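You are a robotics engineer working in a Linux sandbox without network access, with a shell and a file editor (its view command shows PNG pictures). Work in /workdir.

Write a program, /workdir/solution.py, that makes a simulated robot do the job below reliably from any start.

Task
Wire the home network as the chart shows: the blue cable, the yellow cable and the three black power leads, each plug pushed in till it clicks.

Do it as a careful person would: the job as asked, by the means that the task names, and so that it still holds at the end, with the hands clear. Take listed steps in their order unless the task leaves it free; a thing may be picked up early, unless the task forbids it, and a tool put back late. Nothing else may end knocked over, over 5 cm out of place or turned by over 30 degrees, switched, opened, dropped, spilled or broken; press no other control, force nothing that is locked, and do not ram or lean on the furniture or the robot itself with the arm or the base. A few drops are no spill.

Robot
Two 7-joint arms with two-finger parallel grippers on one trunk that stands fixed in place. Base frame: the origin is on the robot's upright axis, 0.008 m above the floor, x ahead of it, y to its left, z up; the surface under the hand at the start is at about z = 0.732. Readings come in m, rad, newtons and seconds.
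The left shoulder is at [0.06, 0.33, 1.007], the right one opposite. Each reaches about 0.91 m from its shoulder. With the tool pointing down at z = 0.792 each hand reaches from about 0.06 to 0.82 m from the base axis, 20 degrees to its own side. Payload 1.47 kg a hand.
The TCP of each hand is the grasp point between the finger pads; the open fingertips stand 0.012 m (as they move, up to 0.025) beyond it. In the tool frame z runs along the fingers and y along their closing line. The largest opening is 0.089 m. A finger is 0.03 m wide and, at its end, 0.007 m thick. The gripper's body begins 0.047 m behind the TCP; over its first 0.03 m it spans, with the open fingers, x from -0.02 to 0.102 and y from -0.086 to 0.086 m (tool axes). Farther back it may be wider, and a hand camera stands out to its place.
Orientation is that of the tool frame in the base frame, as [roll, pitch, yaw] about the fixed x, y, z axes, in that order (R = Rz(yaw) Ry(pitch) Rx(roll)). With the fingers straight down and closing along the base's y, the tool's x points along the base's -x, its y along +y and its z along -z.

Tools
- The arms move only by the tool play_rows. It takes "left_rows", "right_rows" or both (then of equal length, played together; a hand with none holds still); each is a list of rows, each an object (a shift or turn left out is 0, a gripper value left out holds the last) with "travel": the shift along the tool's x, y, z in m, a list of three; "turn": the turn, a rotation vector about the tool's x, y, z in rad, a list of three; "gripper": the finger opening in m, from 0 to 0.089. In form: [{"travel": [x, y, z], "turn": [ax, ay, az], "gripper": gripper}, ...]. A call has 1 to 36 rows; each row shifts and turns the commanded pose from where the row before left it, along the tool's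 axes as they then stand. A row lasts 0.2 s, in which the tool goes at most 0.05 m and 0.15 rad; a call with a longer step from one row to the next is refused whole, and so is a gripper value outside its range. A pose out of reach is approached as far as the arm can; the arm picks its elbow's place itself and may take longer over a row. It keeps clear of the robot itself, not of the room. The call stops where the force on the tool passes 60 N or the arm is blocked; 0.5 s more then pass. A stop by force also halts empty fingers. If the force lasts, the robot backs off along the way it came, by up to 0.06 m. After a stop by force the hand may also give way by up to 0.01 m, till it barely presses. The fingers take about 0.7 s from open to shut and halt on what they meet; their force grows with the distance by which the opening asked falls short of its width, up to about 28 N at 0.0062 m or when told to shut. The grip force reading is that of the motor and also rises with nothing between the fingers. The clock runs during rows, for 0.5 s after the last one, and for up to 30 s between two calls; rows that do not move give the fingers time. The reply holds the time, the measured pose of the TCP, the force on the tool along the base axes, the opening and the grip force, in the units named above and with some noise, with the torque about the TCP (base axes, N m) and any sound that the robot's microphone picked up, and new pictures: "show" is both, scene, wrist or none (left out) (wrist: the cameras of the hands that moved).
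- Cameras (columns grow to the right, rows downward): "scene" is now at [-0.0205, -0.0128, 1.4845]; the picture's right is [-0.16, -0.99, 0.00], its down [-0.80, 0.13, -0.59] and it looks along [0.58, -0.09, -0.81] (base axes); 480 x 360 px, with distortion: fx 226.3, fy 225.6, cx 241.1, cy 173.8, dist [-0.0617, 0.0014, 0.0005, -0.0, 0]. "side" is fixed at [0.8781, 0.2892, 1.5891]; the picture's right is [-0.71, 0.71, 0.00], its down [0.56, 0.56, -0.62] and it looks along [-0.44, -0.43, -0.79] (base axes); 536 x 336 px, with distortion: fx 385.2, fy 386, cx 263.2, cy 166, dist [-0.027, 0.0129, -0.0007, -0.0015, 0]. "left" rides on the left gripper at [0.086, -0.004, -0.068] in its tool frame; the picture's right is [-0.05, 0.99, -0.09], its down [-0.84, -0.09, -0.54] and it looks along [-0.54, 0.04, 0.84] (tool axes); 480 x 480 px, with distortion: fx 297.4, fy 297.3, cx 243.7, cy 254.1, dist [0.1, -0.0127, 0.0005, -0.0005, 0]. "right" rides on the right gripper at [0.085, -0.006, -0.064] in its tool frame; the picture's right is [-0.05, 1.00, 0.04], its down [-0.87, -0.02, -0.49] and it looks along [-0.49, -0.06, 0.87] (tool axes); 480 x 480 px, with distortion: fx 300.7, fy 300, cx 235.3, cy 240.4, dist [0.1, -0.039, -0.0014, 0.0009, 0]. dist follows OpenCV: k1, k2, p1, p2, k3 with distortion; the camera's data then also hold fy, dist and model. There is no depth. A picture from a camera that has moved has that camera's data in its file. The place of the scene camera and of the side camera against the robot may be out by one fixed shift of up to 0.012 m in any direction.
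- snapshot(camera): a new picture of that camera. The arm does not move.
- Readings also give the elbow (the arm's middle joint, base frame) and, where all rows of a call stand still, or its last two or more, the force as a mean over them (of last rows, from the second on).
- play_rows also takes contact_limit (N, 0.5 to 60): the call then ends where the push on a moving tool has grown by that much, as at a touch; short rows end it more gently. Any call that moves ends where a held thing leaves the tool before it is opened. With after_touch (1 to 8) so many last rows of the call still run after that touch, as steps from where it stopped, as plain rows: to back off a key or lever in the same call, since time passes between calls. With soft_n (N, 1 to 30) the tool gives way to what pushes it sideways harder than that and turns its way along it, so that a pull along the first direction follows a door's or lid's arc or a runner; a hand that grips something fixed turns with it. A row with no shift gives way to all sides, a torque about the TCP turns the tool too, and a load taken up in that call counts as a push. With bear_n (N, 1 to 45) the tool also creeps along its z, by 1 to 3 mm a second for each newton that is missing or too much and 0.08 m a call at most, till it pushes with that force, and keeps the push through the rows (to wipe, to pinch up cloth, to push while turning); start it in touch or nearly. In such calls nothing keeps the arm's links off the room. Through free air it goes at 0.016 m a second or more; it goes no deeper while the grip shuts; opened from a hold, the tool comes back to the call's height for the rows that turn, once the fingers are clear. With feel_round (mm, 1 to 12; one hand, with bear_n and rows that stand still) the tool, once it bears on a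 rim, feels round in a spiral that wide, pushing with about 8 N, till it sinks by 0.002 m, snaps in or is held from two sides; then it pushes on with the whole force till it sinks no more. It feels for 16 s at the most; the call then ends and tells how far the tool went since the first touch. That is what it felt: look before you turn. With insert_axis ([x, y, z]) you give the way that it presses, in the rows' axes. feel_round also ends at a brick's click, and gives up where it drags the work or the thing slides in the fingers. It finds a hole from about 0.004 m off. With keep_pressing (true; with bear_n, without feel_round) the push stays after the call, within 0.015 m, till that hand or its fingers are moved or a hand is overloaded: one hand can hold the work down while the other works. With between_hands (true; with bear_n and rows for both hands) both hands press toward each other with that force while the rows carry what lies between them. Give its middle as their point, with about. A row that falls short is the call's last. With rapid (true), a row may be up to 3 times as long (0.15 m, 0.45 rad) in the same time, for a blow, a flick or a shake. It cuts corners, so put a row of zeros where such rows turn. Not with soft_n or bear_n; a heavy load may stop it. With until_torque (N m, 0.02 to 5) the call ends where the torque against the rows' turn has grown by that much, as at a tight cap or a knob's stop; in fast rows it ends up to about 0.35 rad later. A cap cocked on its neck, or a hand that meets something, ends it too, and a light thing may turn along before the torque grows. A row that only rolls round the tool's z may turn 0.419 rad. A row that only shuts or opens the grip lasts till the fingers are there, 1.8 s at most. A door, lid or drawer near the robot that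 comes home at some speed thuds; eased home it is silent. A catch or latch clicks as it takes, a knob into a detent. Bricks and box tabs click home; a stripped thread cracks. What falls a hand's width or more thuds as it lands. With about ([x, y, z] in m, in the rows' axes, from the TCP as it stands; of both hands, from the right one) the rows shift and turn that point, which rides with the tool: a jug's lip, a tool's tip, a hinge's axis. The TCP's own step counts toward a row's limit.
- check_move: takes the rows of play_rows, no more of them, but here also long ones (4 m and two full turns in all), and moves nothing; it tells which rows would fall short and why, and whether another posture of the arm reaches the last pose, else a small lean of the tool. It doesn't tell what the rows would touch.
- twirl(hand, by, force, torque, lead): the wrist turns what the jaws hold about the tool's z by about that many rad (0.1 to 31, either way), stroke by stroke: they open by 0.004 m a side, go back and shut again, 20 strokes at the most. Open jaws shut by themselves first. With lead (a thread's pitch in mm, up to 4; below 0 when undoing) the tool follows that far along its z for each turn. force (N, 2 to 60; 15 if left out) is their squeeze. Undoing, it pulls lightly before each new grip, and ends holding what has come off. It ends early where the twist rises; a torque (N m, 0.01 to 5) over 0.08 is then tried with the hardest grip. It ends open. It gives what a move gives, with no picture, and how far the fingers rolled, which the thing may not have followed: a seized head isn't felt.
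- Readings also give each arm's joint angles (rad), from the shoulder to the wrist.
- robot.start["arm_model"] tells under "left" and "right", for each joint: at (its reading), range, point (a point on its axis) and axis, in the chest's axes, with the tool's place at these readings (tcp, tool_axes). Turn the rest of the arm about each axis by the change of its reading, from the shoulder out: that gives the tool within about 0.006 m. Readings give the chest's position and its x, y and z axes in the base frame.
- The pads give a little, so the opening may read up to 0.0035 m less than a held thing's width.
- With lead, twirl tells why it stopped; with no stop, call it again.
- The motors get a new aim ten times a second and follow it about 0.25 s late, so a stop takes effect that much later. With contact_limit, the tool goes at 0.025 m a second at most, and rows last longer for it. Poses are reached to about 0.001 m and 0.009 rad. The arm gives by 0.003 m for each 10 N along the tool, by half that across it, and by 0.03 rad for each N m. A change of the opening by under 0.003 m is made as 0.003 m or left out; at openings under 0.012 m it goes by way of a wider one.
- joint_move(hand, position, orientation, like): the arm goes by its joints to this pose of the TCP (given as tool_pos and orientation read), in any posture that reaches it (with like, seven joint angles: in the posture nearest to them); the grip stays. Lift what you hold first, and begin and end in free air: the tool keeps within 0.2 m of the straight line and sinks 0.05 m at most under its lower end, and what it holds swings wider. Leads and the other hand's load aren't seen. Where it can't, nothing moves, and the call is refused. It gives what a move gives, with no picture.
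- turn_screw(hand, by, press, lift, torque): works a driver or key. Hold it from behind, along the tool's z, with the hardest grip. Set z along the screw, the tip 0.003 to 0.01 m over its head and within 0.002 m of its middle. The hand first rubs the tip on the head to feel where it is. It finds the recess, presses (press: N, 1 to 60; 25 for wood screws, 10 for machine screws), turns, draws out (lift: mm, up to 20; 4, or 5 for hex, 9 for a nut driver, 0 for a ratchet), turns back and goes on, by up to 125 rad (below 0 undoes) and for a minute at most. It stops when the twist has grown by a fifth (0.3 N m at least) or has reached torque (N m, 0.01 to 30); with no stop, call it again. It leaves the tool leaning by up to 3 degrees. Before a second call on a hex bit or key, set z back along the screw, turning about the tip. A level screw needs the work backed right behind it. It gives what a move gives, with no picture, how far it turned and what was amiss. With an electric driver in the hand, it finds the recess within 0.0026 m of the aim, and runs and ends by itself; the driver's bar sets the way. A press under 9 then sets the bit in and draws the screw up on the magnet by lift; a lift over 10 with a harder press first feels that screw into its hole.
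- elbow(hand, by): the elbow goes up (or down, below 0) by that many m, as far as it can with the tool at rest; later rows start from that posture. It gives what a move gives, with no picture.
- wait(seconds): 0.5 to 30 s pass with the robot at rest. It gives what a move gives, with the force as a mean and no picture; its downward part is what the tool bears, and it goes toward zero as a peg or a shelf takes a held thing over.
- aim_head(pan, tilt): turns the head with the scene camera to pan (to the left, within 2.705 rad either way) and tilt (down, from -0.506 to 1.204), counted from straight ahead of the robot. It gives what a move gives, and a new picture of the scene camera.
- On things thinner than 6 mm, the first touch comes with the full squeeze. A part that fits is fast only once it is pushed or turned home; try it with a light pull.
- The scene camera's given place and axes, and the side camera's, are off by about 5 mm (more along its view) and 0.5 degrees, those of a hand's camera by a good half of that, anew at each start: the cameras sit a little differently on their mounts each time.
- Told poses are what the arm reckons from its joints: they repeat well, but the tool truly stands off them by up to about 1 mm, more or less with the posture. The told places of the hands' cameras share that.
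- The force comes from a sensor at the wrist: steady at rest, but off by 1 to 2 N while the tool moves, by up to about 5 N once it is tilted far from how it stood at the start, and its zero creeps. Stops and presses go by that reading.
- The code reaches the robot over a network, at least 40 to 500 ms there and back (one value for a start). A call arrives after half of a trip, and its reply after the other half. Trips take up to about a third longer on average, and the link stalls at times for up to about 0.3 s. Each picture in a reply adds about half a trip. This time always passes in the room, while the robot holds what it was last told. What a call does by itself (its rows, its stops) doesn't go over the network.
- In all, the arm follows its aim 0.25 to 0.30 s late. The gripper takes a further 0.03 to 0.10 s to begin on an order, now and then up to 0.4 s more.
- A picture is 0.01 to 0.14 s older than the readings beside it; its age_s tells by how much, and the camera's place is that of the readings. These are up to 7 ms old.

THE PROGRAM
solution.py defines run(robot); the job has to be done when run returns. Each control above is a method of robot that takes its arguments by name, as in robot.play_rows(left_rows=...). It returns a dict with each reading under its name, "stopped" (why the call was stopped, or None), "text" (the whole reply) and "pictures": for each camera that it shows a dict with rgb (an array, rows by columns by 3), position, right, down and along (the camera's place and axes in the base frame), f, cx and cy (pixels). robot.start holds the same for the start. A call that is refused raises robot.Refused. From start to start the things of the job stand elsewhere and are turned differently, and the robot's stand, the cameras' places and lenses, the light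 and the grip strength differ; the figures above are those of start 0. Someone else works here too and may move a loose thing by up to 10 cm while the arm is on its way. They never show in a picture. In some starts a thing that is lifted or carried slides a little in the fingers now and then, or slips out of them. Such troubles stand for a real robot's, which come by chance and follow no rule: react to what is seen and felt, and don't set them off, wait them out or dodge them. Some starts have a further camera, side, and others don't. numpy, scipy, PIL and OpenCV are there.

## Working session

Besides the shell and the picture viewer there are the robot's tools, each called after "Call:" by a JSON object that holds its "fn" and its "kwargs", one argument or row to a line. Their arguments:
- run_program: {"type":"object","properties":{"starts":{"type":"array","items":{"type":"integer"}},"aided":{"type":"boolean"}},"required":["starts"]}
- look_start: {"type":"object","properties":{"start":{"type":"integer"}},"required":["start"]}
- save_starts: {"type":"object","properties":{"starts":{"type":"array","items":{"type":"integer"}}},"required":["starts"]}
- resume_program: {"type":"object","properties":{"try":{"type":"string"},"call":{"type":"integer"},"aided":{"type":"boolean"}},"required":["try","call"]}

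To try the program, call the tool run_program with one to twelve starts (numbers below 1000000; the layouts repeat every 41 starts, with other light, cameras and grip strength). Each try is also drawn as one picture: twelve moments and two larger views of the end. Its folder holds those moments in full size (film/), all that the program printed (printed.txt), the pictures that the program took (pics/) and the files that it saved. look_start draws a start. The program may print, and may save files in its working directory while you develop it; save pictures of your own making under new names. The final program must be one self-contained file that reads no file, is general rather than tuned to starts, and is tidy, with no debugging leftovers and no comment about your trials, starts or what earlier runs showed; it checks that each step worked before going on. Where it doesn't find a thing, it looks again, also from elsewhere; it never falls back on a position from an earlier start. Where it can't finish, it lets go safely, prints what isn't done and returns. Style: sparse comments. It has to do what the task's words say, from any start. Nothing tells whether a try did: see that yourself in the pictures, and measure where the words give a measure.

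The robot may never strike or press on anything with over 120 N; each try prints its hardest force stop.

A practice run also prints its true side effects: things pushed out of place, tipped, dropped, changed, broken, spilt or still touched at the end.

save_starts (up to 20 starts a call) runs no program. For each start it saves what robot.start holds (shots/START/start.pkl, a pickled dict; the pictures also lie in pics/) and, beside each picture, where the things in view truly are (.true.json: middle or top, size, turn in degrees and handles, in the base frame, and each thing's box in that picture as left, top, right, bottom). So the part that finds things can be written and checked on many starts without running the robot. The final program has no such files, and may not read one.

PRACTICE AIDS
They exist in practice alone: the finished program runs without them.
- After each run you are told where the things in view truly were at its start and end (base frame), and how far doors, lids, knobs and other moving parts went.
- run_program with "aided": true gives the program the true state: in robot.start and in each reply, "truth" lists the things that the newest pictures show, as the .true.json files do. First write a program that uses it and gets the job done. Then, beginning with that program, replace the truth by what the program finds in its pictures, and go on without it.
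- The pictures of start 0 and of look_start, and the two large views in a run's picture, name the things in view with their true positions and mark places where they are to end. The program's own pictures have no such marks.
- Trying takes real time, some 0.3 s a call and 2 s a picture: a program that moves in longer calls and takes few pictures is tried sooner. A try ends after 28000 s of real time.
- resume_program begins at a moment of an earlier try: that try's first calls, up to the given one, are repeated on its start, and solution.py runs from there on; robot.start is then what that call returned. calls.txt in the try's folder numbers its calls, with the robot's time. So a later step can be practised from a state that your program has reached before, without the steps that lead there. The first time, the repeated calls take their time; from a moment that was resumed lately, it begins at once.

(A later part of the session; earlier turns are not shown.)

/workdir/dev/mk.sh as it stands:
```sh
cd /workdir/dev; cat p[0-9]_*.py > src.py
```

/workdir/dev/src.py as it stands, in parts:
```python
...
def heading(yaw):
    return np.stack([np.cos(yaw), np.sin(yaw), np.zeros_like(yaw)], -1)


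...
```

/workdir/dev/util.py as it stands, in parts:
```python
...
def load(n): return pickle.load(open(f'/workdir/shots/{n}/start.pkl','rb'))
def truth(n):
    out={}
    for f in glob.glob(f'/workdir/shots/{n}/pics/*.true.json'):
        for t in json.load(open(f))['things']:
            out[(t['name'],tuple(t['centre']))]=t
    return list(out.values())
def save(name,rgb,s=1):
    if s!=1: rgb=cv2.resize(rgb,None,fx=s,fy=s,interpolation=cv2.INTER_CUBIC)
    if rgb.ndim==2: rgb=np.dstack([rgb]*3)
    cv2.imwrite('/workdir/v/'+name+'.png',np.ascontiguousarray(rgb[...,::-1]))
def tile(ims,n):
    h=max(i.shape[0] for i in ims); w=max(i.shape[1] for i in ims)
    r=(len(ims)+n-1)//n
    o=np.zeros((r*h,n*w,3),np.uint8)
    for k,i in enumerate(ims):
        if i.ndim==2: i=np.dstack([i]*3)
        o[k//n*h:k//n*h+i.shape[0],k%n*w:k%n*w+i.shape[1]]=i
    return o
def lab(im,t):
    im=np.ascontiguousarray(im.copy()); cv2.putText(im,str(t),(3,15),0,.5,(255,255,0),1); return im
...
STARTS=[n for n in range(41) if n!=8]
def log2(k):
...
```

```bash
cd /workdir/dev; cat x2.py; cat x1.py
```

```text
def run(robot):
    A=Arms(robot); eye={}
    for h in HANDS:
        v=View(robot.start,h); A.shift[h]=v.tool.T@camera_shift(v)[0]; eye[h]=v.tool.T@(v.eye-v.tcp)+A.shift[h]
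        if A.reading[h+'_joint angles'][6]>0:
            r=A.call('joint_move',hand=h,position=[.4,SIDE[h]*.28,1.1],orientation=[np.pi,0,np.pi],like=[.9,-.4,-.4,2.,-.3,1.5,-2.5]); dbg(r['text'])
    T=[t for t in robot.start['truth'] if 'plug' in t['name']]
    tz=np.median([t['foot_top_z'][0] for t in T])
    def go(l,r,**k):
        w={h:x for h,x in zip(HANDS,(l,r)) if x is not None}
        st=A.move(w,look=True,**k); dbg(st,[(A.stance(h)-w[h][-1])*1000 for h in w if w[h]],[A.reading[h+'_contact_force'] for h in w])
    go([stance(np.array([.36,.22,1.04]),0,.1)],[stance(np.array([.36,-.28,1.04]),0,.1)])
    row,s=find_row([A.view(h) for h in HANDS]); row[0]-=(tz+.044-row[2]); row[2]=tz+.044
    at=lambda d,s,z: placed(np.array([[-d,-s,z-.044]]),row[None])[0,0]
    def cam(h,d,s,z,tilt,yaw=0): return stance(at(d,s,z),row[3]+yaw,tilt,of=eye[h])
    S=np.zeros((13,3))
    for devs,order in (((0,2),1),((1,3),-1)):
        V={h:[] for h in HANDS}
        for d,z,t in ((.10,.19,.2),(.17,.115,.7))[::order]:
            go(*[[cam(h,d,-SOCKET_Y[SOCKET_DEVICE==k].mean(),z,t)] for h,k in zip(HANDS,devs)])
            for h in HANDS: V[h].append(A.view(h))
        for h,k in zip(HANDS,devs):
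            S[SOCKET_DEVICE==k],m=find_sockets(V[h],row,k); dbg(m)
    k=np.polyfit(S[:,1],S[:,0],1);yaw=-np.arctan(k[0]);row=np.r_[np.polyval(k,S[0,1]),S[0,1],tz+.044,yaw]
    for a in (-np.diff(S@heading(yaw+np.pi/2)),S[:,0]-np.polyval(k,S[:,1]),S[:,2]-tz): dbg(np.round(a*1000,1))
    n=heading(yaw)
    go([cam('left',.2,.25,.25,.5),cam('left',.16,.34,.27,1.0)],[cam('right',.33,.72,.36,.05)])
    t=min(T[4::2],key=lambda t:(row[:3]-t['centre'])@n); c=np.array(t['centre']); d=(row[:3]-c)@n; dbg('plug',c,d)
    def now():
        t=min([t for t in A.reading['truth'] if 'power plug' in t['name']],key=lambda t:np.linalg.norm(t['centre']-A.stance('left')[:3]));dbg('   now',t['centre'],t['yaw'],t['tilt'],t['foot_top_z']);return t
    py=np.radians(t['yaw']);q=c+n*(d-max(d,.019+.022*abs(np.sin(py-yaw))))
    go([stance(q+UP*.13-.05*n,py),stance(q+UP*.038,py)],[stance(c+heading(yaw-np.pi/2)*.27-n*.09+UP*.12,yaw+.8,.9,of=eye['right'])],grip={'left':(0,.034)})
    go([stance(q+UP*.022,py)],None,step=.001,contact_limit=2);now();dbg('tip',A.stance('left')[2]-tz-tip_reach(.034))
    s=A.stance('left');s[2]+=.0007;go([s],None)
    A.call('play_rows',left_rows=[{'gripper':.02}],show='wrist');dbg(A.opening('left'),A.reading['left_contact_force']);now()
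    s=A.stance('left');s[:3]-=n*.07;s[2]+=.003
    go([s],None,step=.01);t=now()
    A.call('play_rows',left_rows=[{'gripper':.034}])
    s=A.stance('left');s[2]+=.03;go([s],None);t=now()
    py=np.radians(t['yaw']+90);a=heading(py);c=np.array(t['centre']);c[2]=tz+.006;tilt=.2
    g=stance(np.r_[(c-a*.005)[:2],tz+.0015+.014*np.sin(tilt)],py,tilt,of=(0,0,.0248))
    go([g+[0,0,.04,0,0,0]],[],grip={'left':(0,.024)})
    go([g],None,step=.005,contact_limit=5)
    A.call('play_rows',left_rows=[{'gripper':0}],show='wrist');dbg(A.opening('left'));now()
    p,R=tool_pose(A.reading,'left');off=R.T@(c+a*.023-p);off[1]=0
    pre=lambda d,z=0:stance(S[0]-n*d+UP*z,yaw,tilt,of=off)
    go([g+[0,0,.04,0,0,0],pre(.06),pre(.005)],None,step=.02);now()
    def rep(tag):
        r=A.reading;dbg(tag,(r['stopped'] or '')[:75],r['left_contact_force'],r.get('left_mean force'),np.round((A.stance('left')-pre(0))*1000,1));now()
    for mode in range(3):
        if mode==0:
            for F in (5,12,20,35):
                go([pre(-.017)],None,step=.001,contact_limit=F);rep('push%d'%F)
                if A.reading.get('heard'):break
        elif mode==1:
            e=np.array([0,.0015,.001,0,0,0]);go([pre(.004)+e],None)
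            go([pre(-.017)+e],None,step=.002,contact_limit=35);rep('offpush')
        else:
            e=np.array([0,.003,-.002,0,0,0]);go([pre(.003)+e],None)
            A.call('play_rows',left_rows=[{}]*3,bear_n=30,feel_round=5,about=off.tolist(),insert_axis=(n@tool_axes(yaw,tilt)).tolist(),show='wrist');rep('feel')
        if mode<2:
            for F in (4,8,14,25,40):
                s=A.stance('left');s[:3]-=n*.015
                go([s],None,step=.001,contact_limit=F);rep('pull%d'%F)
                if not A.reading['stopped']:break
    A.call('play_rows',left_rows=[{'gripper':.022}])
    go([pre(.02,.06)],None);now()
    go([cam('left',.33,.10,.36,.05)],[cam('right',.33,.59,.36,.05)],grip={'left':(0,OPEN)})
def run(robot):
    A=Arms(robot); eye={}
    for h in HANDS:
        v=View(robot.start,h); A.shift[h]=v.tool.T@camera_shift(v)[0]; eye[h]=v.tool.T@(v.eye-v.tcp)+A.shift[h]
    T=[t for t in robot.start['truth'] if 'plug' in t['name']]
    tz=np.median([t['foot_top_z'][0] for t in T])
    row,s=find_row([A.view(h) for h in HANDS]); row[0]-=(tz+.045-row[2])*.7; row[2]=tz+.045
    at=lambda d,s,z: placed(np.array([[-d,-s,z-.045]]),row[None])[0,0]
    def cam(h,d,s,z,tilt,yaw=0): return stance(at(d,s,z),row[3]+yaw,tilt,of=eye[h])
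    def go(l,r,**k):
        w={h:x for h,x in zip(HANDS,(l,r)) if x is not None}
        st=A.move(w,look=True,**k); dbg(st,[A.stance(h)-w[h][-1] for h in w if w[h]],[A.reading[h+'_elbow'][2] for h in HANDS])
    go([cam('left',.33,.10,.36,.05)],[cam('right',.33,.59,.36,.05)])
    go([cam('left',.17,.03,.125,.35,.1)],[cam('right',.17,.43,.125,.35)])
    go([cam('left',.17,.22,.125,.35)],[cam('right',.17,.61,.125,.35,-.1)])
    go([cam('left',.2,.25,.25,.35),cam('left',.2,.34,.27,1.1)],[cam('right',.33,.72,.36,.05)])
    for i in (0,2,4,6,8):
        w=[]
        for h,t in zip(HANDS,T[i:i+2]):
            yaw=wrap(np.radians(t['yaw']+90))
            w.append([stance(np.array(t['centre'])-.04*heading(yaw)+UP*.155,yaw,0,of=eye[h])])
        go(*w)
    go([cam('left',.33,.10,.36,.05)],[cam('right',.33,.59,.36,.05)])
```

```bash
cd /workdir/dev; cat > t0.py <<'E'
from util import *
ims=[]
for d in ('006_start19','006_start26','006_start4','006_start25'):
    L=log2('/workdir/runs/'+d)
    for h in ('left','right'):
        ims.append(lab(L[1][2]['pictures'][h]['rgb'][::-1,::-1],d+h))
save('a',tile(ims,4))
L=log2('/workdir/runs/006_start26')
print(L[1][2].keys()); print(L[1][2]['text']); print(L[1][2]['truth'])
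E
python3 t0.py; ls /workdir/runs/008_start26 /workdir/runs/008_start26/film; cat /workdir/runs/008_start26/printed.txt | tail -30
```

```text
dict_keys(['stopped', 'text', 't', 'left_tool_pos', 'left_orientation', 'left_contact_force', 'left_ft_torque', 'left_grip_width', 'left_grasp_force', 'left_joint angles', 'left_elbow', 'right_tool_pos', 'right_orientation', 'right_contact_force', 'right_ft_torque', 'right_grip_width', 'right_grasp_force', 'right_joint angles', 'right_elbow', "left joints allow a turn about the tool's z of", "right joints allow a turn about the tool's z of", 'chest position', 'chest axes', 'head pan, tilt', 'truth', 'pictures'])
t: 2.8
left_tool_pos: [0.462, 0.2057, 1.0269]
left_orientation: [3.14, 0.049, 3.069]
left_contact_force: [-0.2, -0.1, 0.2]
left_ft_torque: [0.02, -0.03, 0.0]
left_grip_width: 0.089
left_grasp_force: 0.1
left_joint angles: [1.281, -0.372, -0.843, 2.114, -0.311, 1.25, -2.655]
left_elbow: [0.076, 0.412, 1.2932]
right_tool_pos: [0.4161, -0.2767, 1.0304]
right_orientation: [-3.142, 0.054, 3.07]
right_contact_force: [0.0, -0.1, 0.3]
right_ft_torque: [0.01, 0.0, 0.0]
right_grip_width: 0.089
right_grasp_force: 0.0
right_joint angles: [1.318, -0.785, -0.846, 2.26, -0.599, 1.443, -2.367]
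right_elbow: [0.052, -0.517, 1.2388]
left joints allow a turn about the tool's z of: [1.047, -5.934]
right joints allow a turn about the tool's z of: [6.109, -1.222]
chest position: [-0.0001, -0.0001, 1.0069]
chest axes: [[1.0, -0.0001, 0.0], [0.0001, 1.0, 0.0], [0.0, 0.0, 1.0]]
head pan, tilt: [-0.056, 0.894]
[{'name': 'blue network cable', 'centre': [0.431, -0.127, 0.734], 'corners': [[0.384, 0.145, 0.737], [0.469, -0.397, 0.737], [0.469, -0.397, 0.737], [0.384, 0.145, 0.737]], 'top_z': 0.738}, {'name': 'blue network plug', 'centre': [0.38, 0.168, 0.737], 'size': [0.015, 0.013, 0.05], 'yaw': 8.0, 'tilt': 90, 'foot_top_z': [0.73, 0.743]}, {'name': 'blue network plug', 'centre': [0.48, -0.418, 0.737], 'size': [0.015, 0.013, 0.05], 'yaw': -154.0, 'tilt': 90, 'foot_top_z': [0.73, 0.743]}, {'name': 'yellow network cable', 'centre': [0.43, 0.074, 0.733], 'corners': [[0.447, 0.273, 0.737], [0.412, -0.126, 0.737], [0.412, -0.126, 0.737], [0.447, 0.273, 0.737]], 'top_z': 0.737}, {'name': 'yellow network plug', 'centre': [0.454, 0.295, 0.737], 'size': [0.015, 0.013, 0.05], 'yaw': -19.0, 'tilt': 90, 'foot_top_z': [0.73, 0.743]}, {'name': 'yellow network plug', 'centre': [0.41, -0.149, 0.737], 'size': [0.015, 0.013, 0.05], 'yaw': 173.0, 'tilt': 90, 'foot_top_z': [0.73, 0.743]}, {'name': 'black power lead', 'centre': [0.474, 0.065, 0.735], 'corners': [[0.506, 0.31, 0.736], [0.495, -0.154, 0.737], [0.495, -0.154, 0.737], [0.506, 0.31, 0.736]], 'top_z': 0.741}, {'name': 'black power plug', 'centre': [0.498, 0.33, 0.736], 'size': [0.012, 0.012, 0.046], 'yaw': 21.0, 'tilt': 90, 'foot_top_z': [0.73, 0.742]}, {'name': 'black power plug', 'centre': [0.485, -0.173, 0.737], 'size': [0.012, 0.012, 0.046], 'yaw': 153.0, 'tilt': 90, 'foot_top_z': [0.73, 0.744]}, {'name': 'black power lead', 'centre':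 [0.541, -0.035, 0.733], 'corners': [[0.473, -0.274, 0.736], [0.473, -0.274, 0.736], [0.549, 0.215, 0.736], [0.549, 0.215, 0.736]], 'top_z': 0.736}, {'name': 'black power plug', 'centre': [0.562, 0.231, 0.736], 'size': [0.012, 0.012, 0.046], 'yaw': -38.0, 'tilt': 90, 'foot_top_z': [0.73, 0.742]}, {'name': 'black power plug', 'centre': [0.463, -0.293, 0.736], 'size': [0.012, 0.012, 0.046], 'yaw': 152.0, 'tilt': 90, 'foot_top_z': [0.73, 0.742]}, {'name': 'black power lead', 'centre': [0.642, -0.14, 0.733], 'corners': [[0.675, 0.118, 0.736], [0.631, -0.4, 0.736], [0.631, -0.4, 0.736], [0.675, 0.118, 0.736]], 'top_z': 0.736}, {'name': 'black power plug', 'centre': [0.677, 0.139, 0.736], 'size': [0.012, 0.012, 0.046], 'yaw': -5.0, 'tilt': 90, 'foot_top_z': [0.73, 0.742]}, {'name': 'black power plug', 'centre': [0.63, -0.421, 0.736], 'size': [0.012, 0.012, 0.046], 'yaw': 175.0, 'tilt': 90, 'foot_top_z': [0.73, 0.742]}]
/workdir/runs/008_start26:
calls.txt
dbg.txt
film
film.png
log.pks
pics
printed.txt
solution.py

/workdir/runs/008_start26/film:
00_0s.png
01_6s.png
02_13s.png
03_19s.png
04_25s.png
05_34s.png
06_46s.png
07_53s.png
08_62s.png
09_75s.png
10_82s.png
11_82s.png
real time 71
```

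View /workdir/v/a.png

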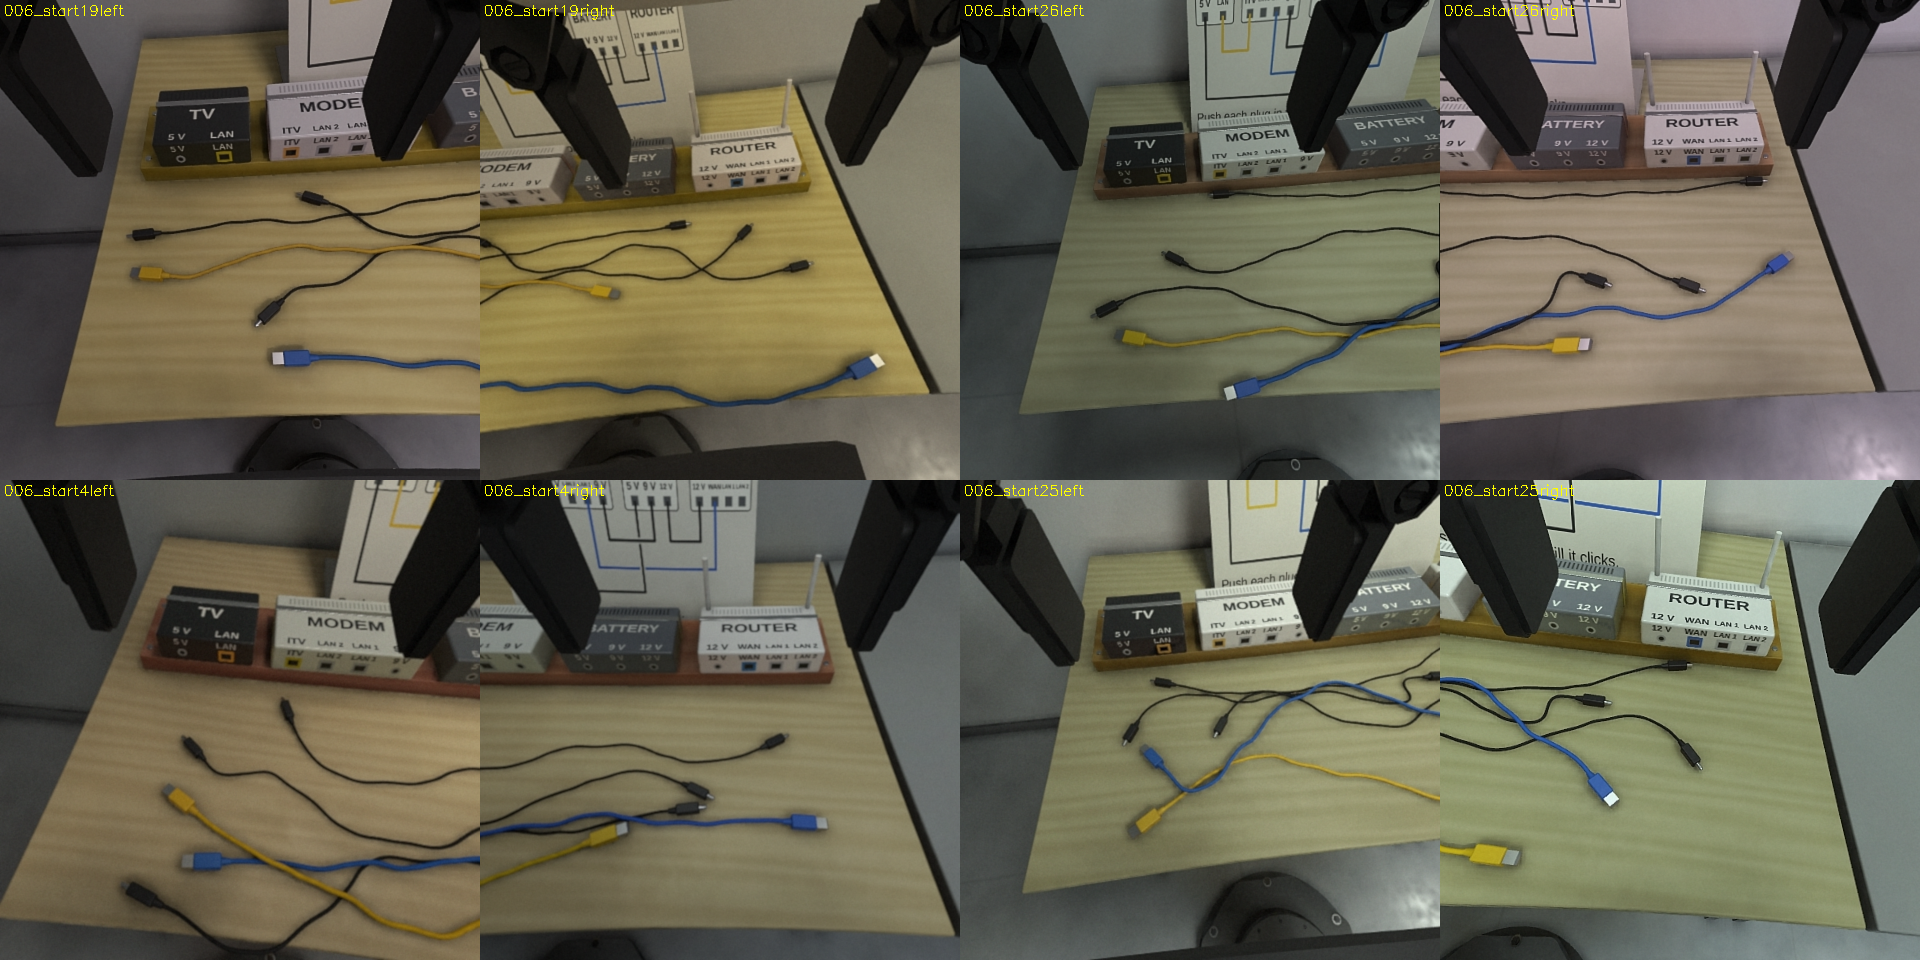

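```bash
cd /workdir/dev; cat /workdir/runs/008_start26/dbg.txt | cut -c1-260 | head -60; cat > t0.py <<'E'
from util import *
L=log2('/workdir/runs/008_start26')
for i,e in enumerate(L):
    if e[2].get('stopped'): print(i,e[2]['stopped'])
E
python3 t0.py
```

```text
[c1 t2 r2] None [array([ 0.1   ,  0.1   , -0.5   ,  1.7485, -1.9999,  1.585 ]), array([-0.2   ,  0.1   , -0.2   ,  0.6329, -1.    ,  0.4054])] [[-0.2, -0.5, 0.0], [-0.2, -0.1, 0.0]]
[c2 t6 r7] None [array([ 0.2188, -0.5392,  0.7501, -0.7609,  2.    ,  0.3991]), array([ 0.187 , -0.979 , -0.2289, -3.1637,  3.0003, -1.56  ])] [[-0.6, 0.2, -0.6], [0.2, 0.0, 0.6]]
[c3 t8 r9] None [array([ 0.4885,  0.1004,  0.4206, -3.2254,  2.0001, -0.4525]), array([-0.1388,  0.6603,  0.7818,  1.1362, -3.9994, -1.2222])] [[-1.3, 0.9, -1.1], [0.1, -0.3, 0.4]]
[c3 t8 r9] [1. 1.]
[c3 t8 r9] [1. 1. 1.]
[c4 t11 r11] None [array([ 0.0357, -0.4215,  0.4206,  5.1338, -1.9994, -1.2202]), array([ 0.2873, -0.5051, -0.6182,  1.1362, -3.9994, -1.2222])] [[-1.3, 0.6, -0.5], [-0.1, -0.2, 0.7]]
[c5 t13 r13] None [array([ 0.066 , -0.3611, -0.6499, -2.1395, -2.9988,  3.5232]), array([ 0.0131, -0.1444,  0.9711, -2.1148,  4.0013,  3.5182])] [[-0.4, 0.3, -0.1], [-0.4, -0.2, 0.5]]
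[c5 t13 r14] [1. 1. 1. 1.]
[c5 t13 r14] [1.    0.956 1.    1.   ]
[c5 t13 r14] [59.9 91.9 43.9 43.7 45.7 94.9 47.8 47.9 95.6 45.7 39.6 40. ]
[c5 t13 r14] [ 0.1  0.2 -0.2 -0.2 -0.3 -0.   0.1  0.4  0.4 -0.1  0.  -0.2 -0.1]
[c5 t13 r14] [44.7 44.8 44.5 44.6 45.2 45.1 45.  44.5 44.4 45.1 45.1 44.9 44.5]
[c6 t16 r16] None [array([-0.9975,  0.1889,  0.3984, -1.0535,  0.    ,  0.2201]), array([-0.5028, -0.4214, -0.9919,  1.4134,  3.0003, -3.5876])] [[-2.4, 1.3, -1.2], [-0.2, -0.3, 0.3]]
[c6 t16 r16] plug [0.677 0.139 0.736] 0.009884143490828508
[c7 t19 r19] None [array([ 0.9096, -0.1201, -0.4   ,  1.6458,  5.0001, -5.5926]), array([ 0.7273,  0.7783,  1.197 , -2.8335, -0.9924,  3.4808])] [[0.0, -0.2, 0.5], [0.1, -0.1, 0.5]]
[c8 t22 r23] stopped in row 12 (left hand): the force on the tool passed its limit at 195 N (the readings are from after the stop); the commanded pose is now the measured one [array([ 1.2096, -3.7201, 12.8   ,  1.681 , -2.    , -3.5926])] [[0.5, 0.1, 0.1]]
[c8 t22 r23]    now [0.68, 0.142, 0.736] -1.0 90 [0.73, 0.742]
[c8 t22 r23] tip 0.016805263157894795
[c9 t23 r24] None [array([ 1.1   ,  0.6   ,  0.8   , -2.0184,  4.    , -2.    ])] [[0.3, -0.3, 0.7]]
[c10 t25 r25] 0.0195 [0.2, -0.3, 0.5]
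[c10 t25 r25]    now [0.68, 0.142, 0.736] -1.0 90 [0.73, 0.742]
[c11 t27 r27] None [array([ 0.2915, -0.2984, -0.3   ,  0.    ,  0.    ,  0.    ])] [[0.0, -0.1, 0.3]]
[c11 t27 r27]    now [0.68, 0.142, 0.736] -1.0 90 [0.73, 0.742]
[c13 t29 r29] None [array([-0.4   , -0.3   ,  0.4   , -0.0112,  2.    ,  0.    ])] [[-0.3, -0.2, 0.3]]
[c13 t29 r29]    now [0.68, 0.142, 0.736] -1.0 90 [0.73, 0.742]
[c14 t34 r32] None [array([-12.1267,  -8.5745,  -0.787 , -10.8654,  -0.9794,  14.3046])] [[-31.6, -2.5, 10.6], [0.2, 0.0, 0.6]]
[c15 t35 r33] stopped in row 2 (left hand): the force on the tool changed by as much as was asked; the commanded pose now lies on the row's line, as far along as the tool got [array([-14.1267,  -8.5745,  39.513 , -10.6666,  -1.9892,  10.3857])] [[-11.8, 2.3, 6
[c16 t36 r35] 0.0
[c16 t36 r35]    now [0.68, 0.142, 0.736] -1.0 90 [0.73, 0.742]
[c17 t40 r38] None [array([ 0.5437,  0.2691, -0.6542,  0.9155, -2.9998,  1.5618])] [[-0.6, -0.1, 0.0]]
[c17 t40 r38]    now [0.562, 0.231, 0.736] -38.0 90 [0.73, 0.742]
[c18 t46 r42] None [array([ 0.9093,  0.3658, -0.6542,  0.9155, -2.9998,  1.5618])] [[-0.6, 0.2, 0.0]]
[c18 t46 r42] push5  [-0.6, 0.2, 0.0] [-2.87, 0.27, 2.8] [17.9 -0.9 -0.7  0.9 -3.   1.6]
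[c18 t46 r42]    now [0.562, 0.231, 0.736] -38.0 90 [0.73, 0.742]
[c19 t47 r43] None [array([-0.3907,  0.3658,  0.3458,  1.9295,  6.0003,  1.559 ])] [[-0.6, 0.1, 0.1]]
[c19 t47 r43] push12  [-0.6, 0.1, 0.1] [-2.87, 0.27, 2.8] [16.6 -0.9  0.3  1.9  6.   1.6]
[c19 t47 r43]    now [0.562, 0.231, 0.736] -38.0 90 [0.73, 0.742]
[c20 t48 r44] None [array([-0.2907, -0.4342, -0.7542, -7.6866, -2.9958, -6.4651])] [[-0.5, 0.4, 0.2]]
[c20 t48 r44] push20  [-0.5, 0.4, 0.2] [-2.87, 0.27, 2.8] [16.7 -1.7 -0.8 -7.7 -3.  -6.5]
[c20 t48 r44]    now [0.562, 0.231, 0.736] -38.0 90 [0.73, 0.742]
[c21 t49 r46] None [array([ 0.0093, -0.4342,  0.1458,  0.9295,  6.0003,  1.559 ])] [[-0.8, 0.2, -0.1]]
[c21 t49 r46] push35  [-0.8, 0.2, -0.1] [-2.87, 0.27, 2.8] [17.  -1.7  0.1  0.9  6.   1.6]
[c21 t49 r46]    now [0.562, 0.231, 0.736] -38.0 90 [0.73, 0.742]
[c22 t54 r48] None [array([0.5553, 0.3432, 0.7   , 0.    , 0.    , 0.    ])] [[-0.4, 0.2, 0.1]]
[c22 t54 r48] pull4  [-0.4, 0.2, 0.1] [-2.87, 0.27, 2.8] [ 2.6 -0.2  0.8  0.9  6.   1.6]
[c22 t54 r48]    now [0.562, 0.231, 0.736] -38.0 90 [0.73, 0.742]
[c23 t54 r50] None [array([-0.1533, -0.4537,  0.0458,  0.9155, -2.9998,  1.5618])] [[-0.3, 0.4, 0.1]]
[c24 t58 r52] None [array([ 1.0093, -0.0342, -0.1542,  0.9155, -2.9998,  1.5618])] [[-0.6, 0.5, -0.3]]
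[c24 t58 r52] offpush  [-0.6, 0.5, -0.3] [-2.87, 0.27, 2.8] [18.   0.2  0.8  0.9 -3.   1.6]
[c24 t58 r52]    now [0.562, 0.231, 0.736] -38.0 90 [0.73, 0.742]
[c25 t62 r55] None [array([-0.1447,  0.0432,  0.2   ,  0.    ,  0.    ,  0.    ])] [[0.0, 0.3, -0.2]]
[c25 t62 r55] pull4  [0.0, 0.3, -0.2] [-2.87, 0.27, 2.8] [ 2.9  1.4  1.   0.9 -3.   1.6]
[c25 t62 r55]    now [0.562, 0.231, 0.736] -38.0 90 [0.73, 0.742]
[c26 t63 r57] None [array([-0.5503, -0.0766, -0.2542,  2.0507,  6.0058, -7.4321])] [[-0.5, 0.2, 0.1]]
[c27 t76 r66] feel  [-0.6, 0.1, -0.2] [-0.5, 0.29, -0.21] [76.3 -2.3 -1.8  1.1  6.  -7.4]
[c27 t76 r66]    now [0.68, 0.142, 0.736] -1.0 90 [0.73, 0.742]
[c29 t78 r69] None [array([ 0.6991,  0.0123, -0.5542,  2.2858,  1.0002, -1.5606])] [[-0.2, 0.2, 0.2]]
[c29 t78 r69]    now [0.562, 0.231, 0.736] -38.0 90 [0.73, 0.742]
[c30 t82 r71] None [array([ 0.1427,  0.2697,  0.0471, -1.3246, -4.9999,  1.591 ]), array([-0.1284, -0.3343,  0.5081,  2.4742,  0.0002, -2.5894])] [[0.2, 0.3, 0.4], [-0.2, 0.0, 0.6]]
8 stopped in row 12 (left hand): the force on the tool passed its limit at 195 N (the readings are from after the stop); the commanded pose is now the measured one
15 stopped in row 2 (left hand): the force on the tool changed by as much as was asked; the commanded pose now lies on the row's line, as far along as the tool got
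```

View /workdir/runs/008_start26/film.png

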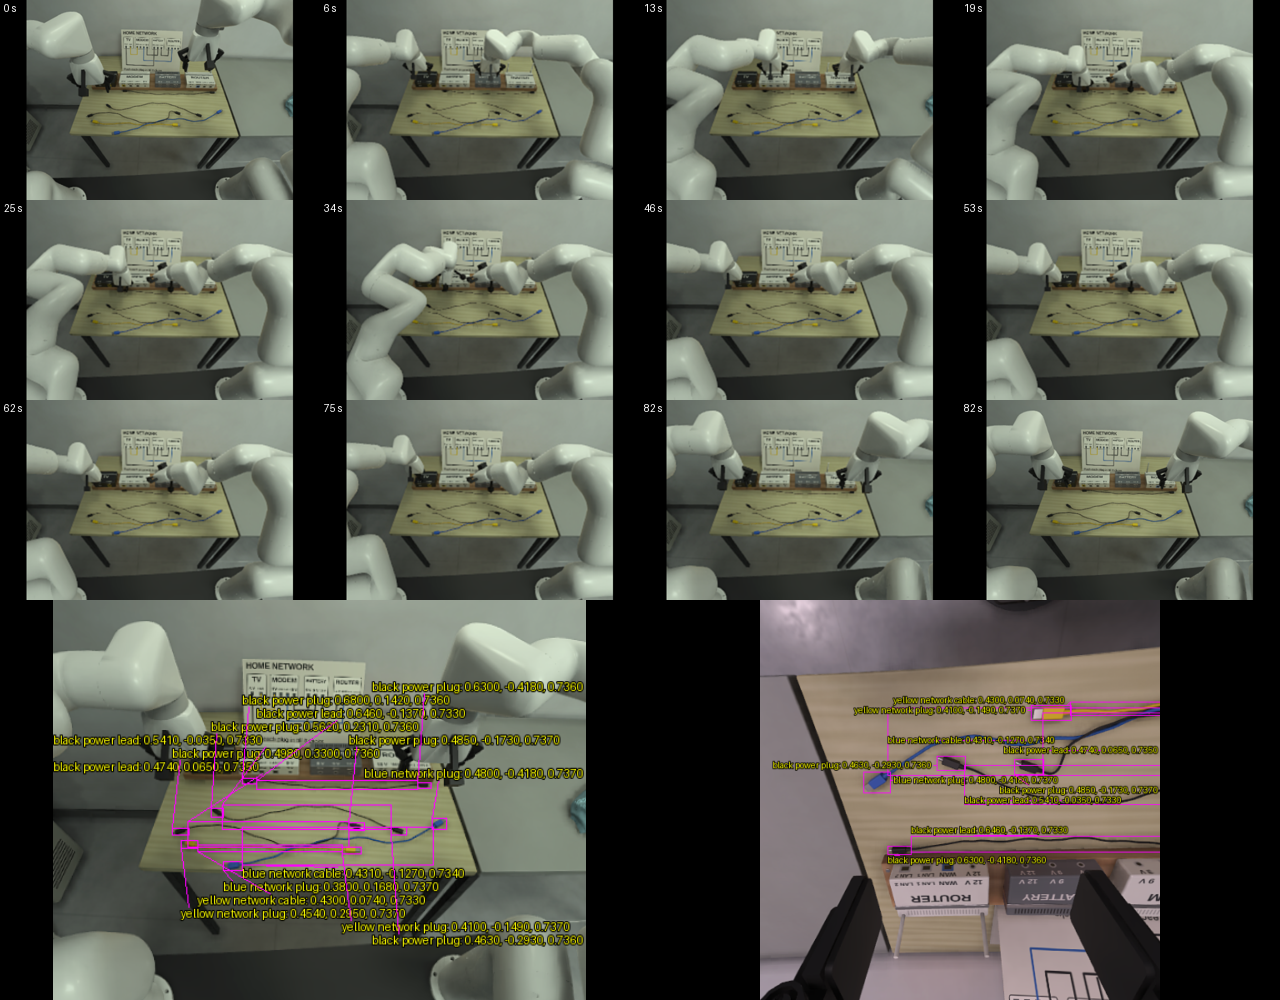

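```bash
cd /workdir/dev; cat > t0.py <<'E'
from util import *
ims=[]
for d in ('008_start26','008_start3'):
    L=log2('/workdir/runs/'+d)
    for i in (7,8):
        for h in ('left','right'):
            if h in L[i][2]['pictures']: ims.append(lab(L[i][2]['pictures'][h]['rgb'][::-1,::-1],d+h+str(i)))
save('a',tile(ims,3),1.2)
rows=pickle.load(open('rows.pkl','rb')); print(type(rows), list(rows.items())[:2] if isinstance(rows,dict) else rows[:2])
print([t for t in truth(0) if 'plug' not in t['name'] and 'cable' not in t['name'] and 'lead' not in t['name']])
E
python3 t0.py
```

```text
<class 'dict'> [(0, ({'left': array([ 0.0041815 , -0.00075434, -0.00731627]), 'right': array([-0.00315358,  0.00132105,  0.0004095 ])}, array([ 0.64601798,  0.20109965,  0.7765    , -0.10125   ]))), (1, ({'left': array([-7.85470444e-05,  7.73450616e-04,  2.65144639e-03]), 'right': array([-0.00270094,  0.00038986, -0.00132188])}, array([0.49950156, 0.23134431, 0.794     , 0.01375   ])))]
[]
```

View /workdir/v/a.png

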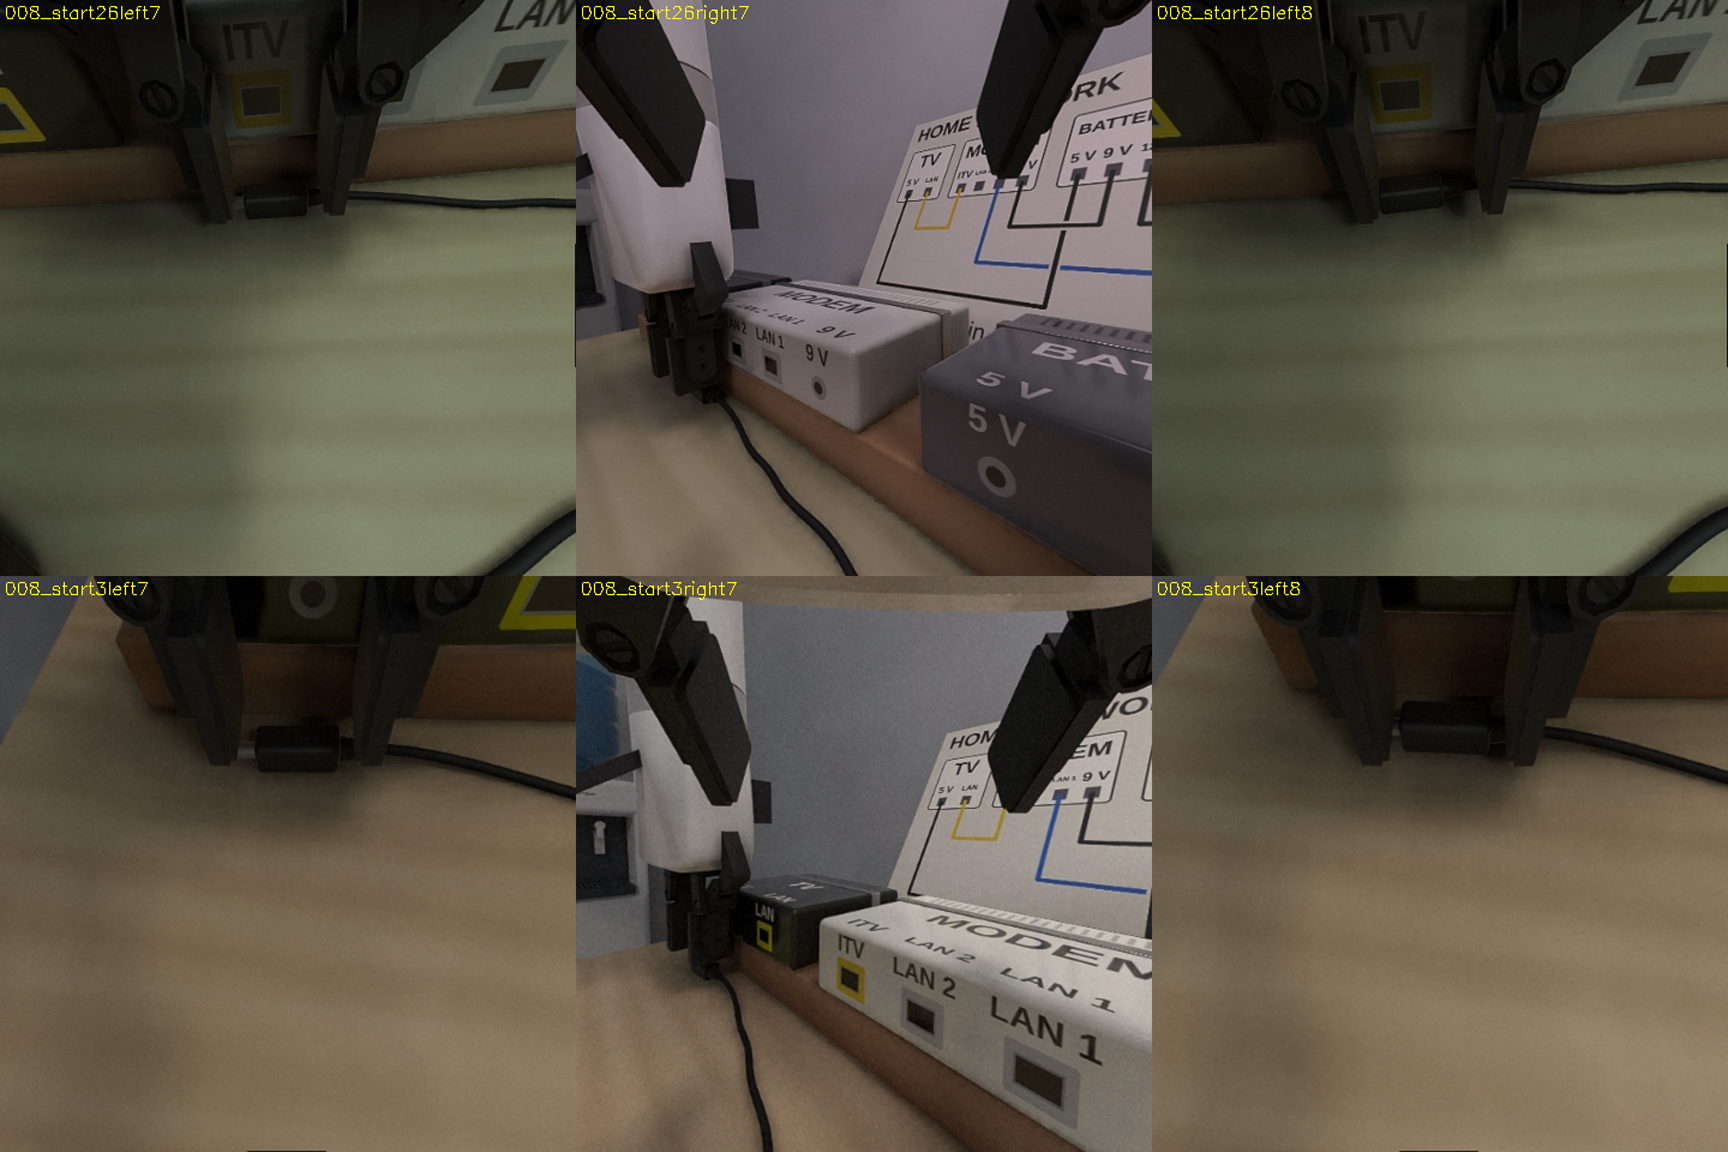

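```bash
cd /workdir/dev; cat > t0.py <<'E'
from util import *
from src import *
rows=pickle.load(open('rows.pkl','rb'))
hs=[]
for n in STARTS:
    row=rows[n][1]; T=truth(n); P=[t for t in T if 'plug' in t['name']]
    tz=np.median([t['foot_top_z'][0] for t in P]); row=row.copy(); row[0]-=(tz+.0447-row[2])*.7
    nn=heading(row[3]); ss=heading(row[3]-np.pi/2)
    out=[]
    for c in [t for t in T if 'corners' in t]:
        ends=[min(P,key=lambda t:np.linalg.norm(np.array(t['centre'])-e)) for e in np.unique(np.array(c['corners']),axis=0)]
        ends.sort(key=lambda t:-t['centre'][1])
        info=[(int(1000*(t['centre']-row[:3])@ss),int(-1000*(t['centre']-row[:3])@nn),int(np.degrees(np.arcsin(heading(np.radians(t['yaw']+90))@nn)))) for t in ends]
        if min(i[1] for i in info)<50: out.append(c['name'][:3]+str(info))
    odd=[(t['name'][:3],t['tilt'],int(round(1000*(t['foot_top_z'][0]-tz))),int(round(1000*(t['foot_top_z'][1]-tz)))) for t in P if abs(t['tilt']-90)>4 or t['foot_top_z'][1]-tz>(.0145 if 'net' in t['name'] else .0135)]
    print(n,len(P),' '.join(out),'|',odd)
E
sh mk.sh; python3 t0.py
```

```text
0 10  | []
1 10 blu[(89, -23, 27), (626, 226, -31)] | [('blu', 89, 70, 86), ('blu', 88, 0, 15)]
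2 10  | []
3 10 bla[(172, 128, -27), (718, 45, 28)] bla[(-5, 13, -3), (542, 13, 4)] | []
4 10  | []
5 10 bla[(-5, 147, 18), (520, 15, 6)] bla[(32, 21, 0), (495, 167, 45), (495, 167, 45)] bla[(70, 103, -5), (630, 48, 5)] | []
6 10 bla[(59, 28, 12), (585, 182, -42)] bla[(71, 186, -23), (600, 40, 19)] | [('yel', 87, 0, 16), ('bla', 88, 0, 14)]
7 10 bla[(185, 34, 66), (185, 34, 66), (648, 87, 25)] | []
9 10 bla[(-55, 23, 3), (477, 59, -7)] bla[(56, 84, -38), (604, 8, 2)] | [('yel', 87, -1, 15)]
10 10 bla[(149, 39, -21), (669, 90, -36)] bla[(133, -3, 12), (666, 168, -25)] | []
11 10 bla[(7, 15, -13), (479, 146, -13)] | []
12 10 bla[(-70, 167, -14), (469, 11, 25)] bla[(26, 119, -12), (573, 16, 20)] | []
13 10 bla[(10, 8, 17), (513, 22, 41), (513, 22, 41)] | [('yel', 88, 0, 15)]
14 10 bla[(58, 26, 19), (596, 9, 3)] bla[(130, 20, 8), (671, 120, -12)] | []
15 10 bla[(-51, 16, 11), (500, 127, -11)] | []
16 10 bla[(75, 146, -24), (611, 19, -4)] | []
17 10  | []
18 10 bla[(32, 11, 1), (582, 61, 31), (582, 61, 31)] | []
19 10 bla[(180, 49, 27), (695, 153, 9)] | []
20 10 bla[(108, 32, 24), (575, 121, -11), (575, 121, -11)] bla[(222, 29, 44), (222, 29, 44), (691, 40, 17)] | []
21 10 bla[(162, 145, -5), (707, 23, 12)] bla[(56, 177, -29), (589, 45, 7)] | []
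22 10 bla[(43, 29, -45), (43, 29, -45), (520, 134, 26), (520, 134, 26)] bla[(31, 58, 35), (544, 49, -49), (544, 49, -49)] | []
23 10 bla[(73, 101, 3), (590, 43, -37), (590, 43, -37)] | []
24 10 bla[(115, 24, 13), (661, 162, -13)] | [('bla', 87, 0, 14)]
25 10 bla[(47, 31, 19), (593, 3, 10)] | [('blu', 87, -1, 15)]
26 10 bla[(152, 17, 0), (714, 24, 0)] | [('bla', 90, 0, 14)]
27 10 bla[(-2, 79, 5), (551, 35, 4)] bla[(-5, 41, 2), (547, 119, -4)] | [('bla', 90, 0, 14)]
28 10 bla[(93, 40, 4), (644, 48, -3)] | []
29 10 bla[(66, 8, 16), (610, 65, 23)] bla[(-1, 199, -60), (-1, 199, -60), (505, 34, 18)] | []
30 10 bla[(47, 137, -26), (588, 9, 21)] bla[(142, 25, 25), (646, 138, -58), (646, 138, -58)] | []
31 10 bla[(15, 150, 34), (15, 150, 34), (520, 13, 12)] bla[(18, 32, -35), (18, 32, -35), (505, 92, 52), (505, 92, 52)] | []
32 10 bla[(44, 21, -9), (598, 17, 3)] | []
33 10 bla[(93, 70, 30), (93, 70, 30), (595, 45, 6)] | []
34 10  | []
35 10  | []
36 10 bla[(98, 103, 19), (644, 17, 11)] | []
37 10 yel[(10, 28, 13), (407, 222, -31)] bla[(64, 1, 10), (609, 61, -30)] | []
38 10 yel[(185, 152, 3), (597, 30, 34)] bla[(181, 75, 13), (700, 42, 6)] | []
39 10 bla[(53, 40, -10), (578, 4, 9)] | []
40 10 bla[(40, 54, 8), (460, 141, 27), (550, 46, 52)] | [('blu', 88, 0, 15), ('yel', 71, -3, 26)]
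```

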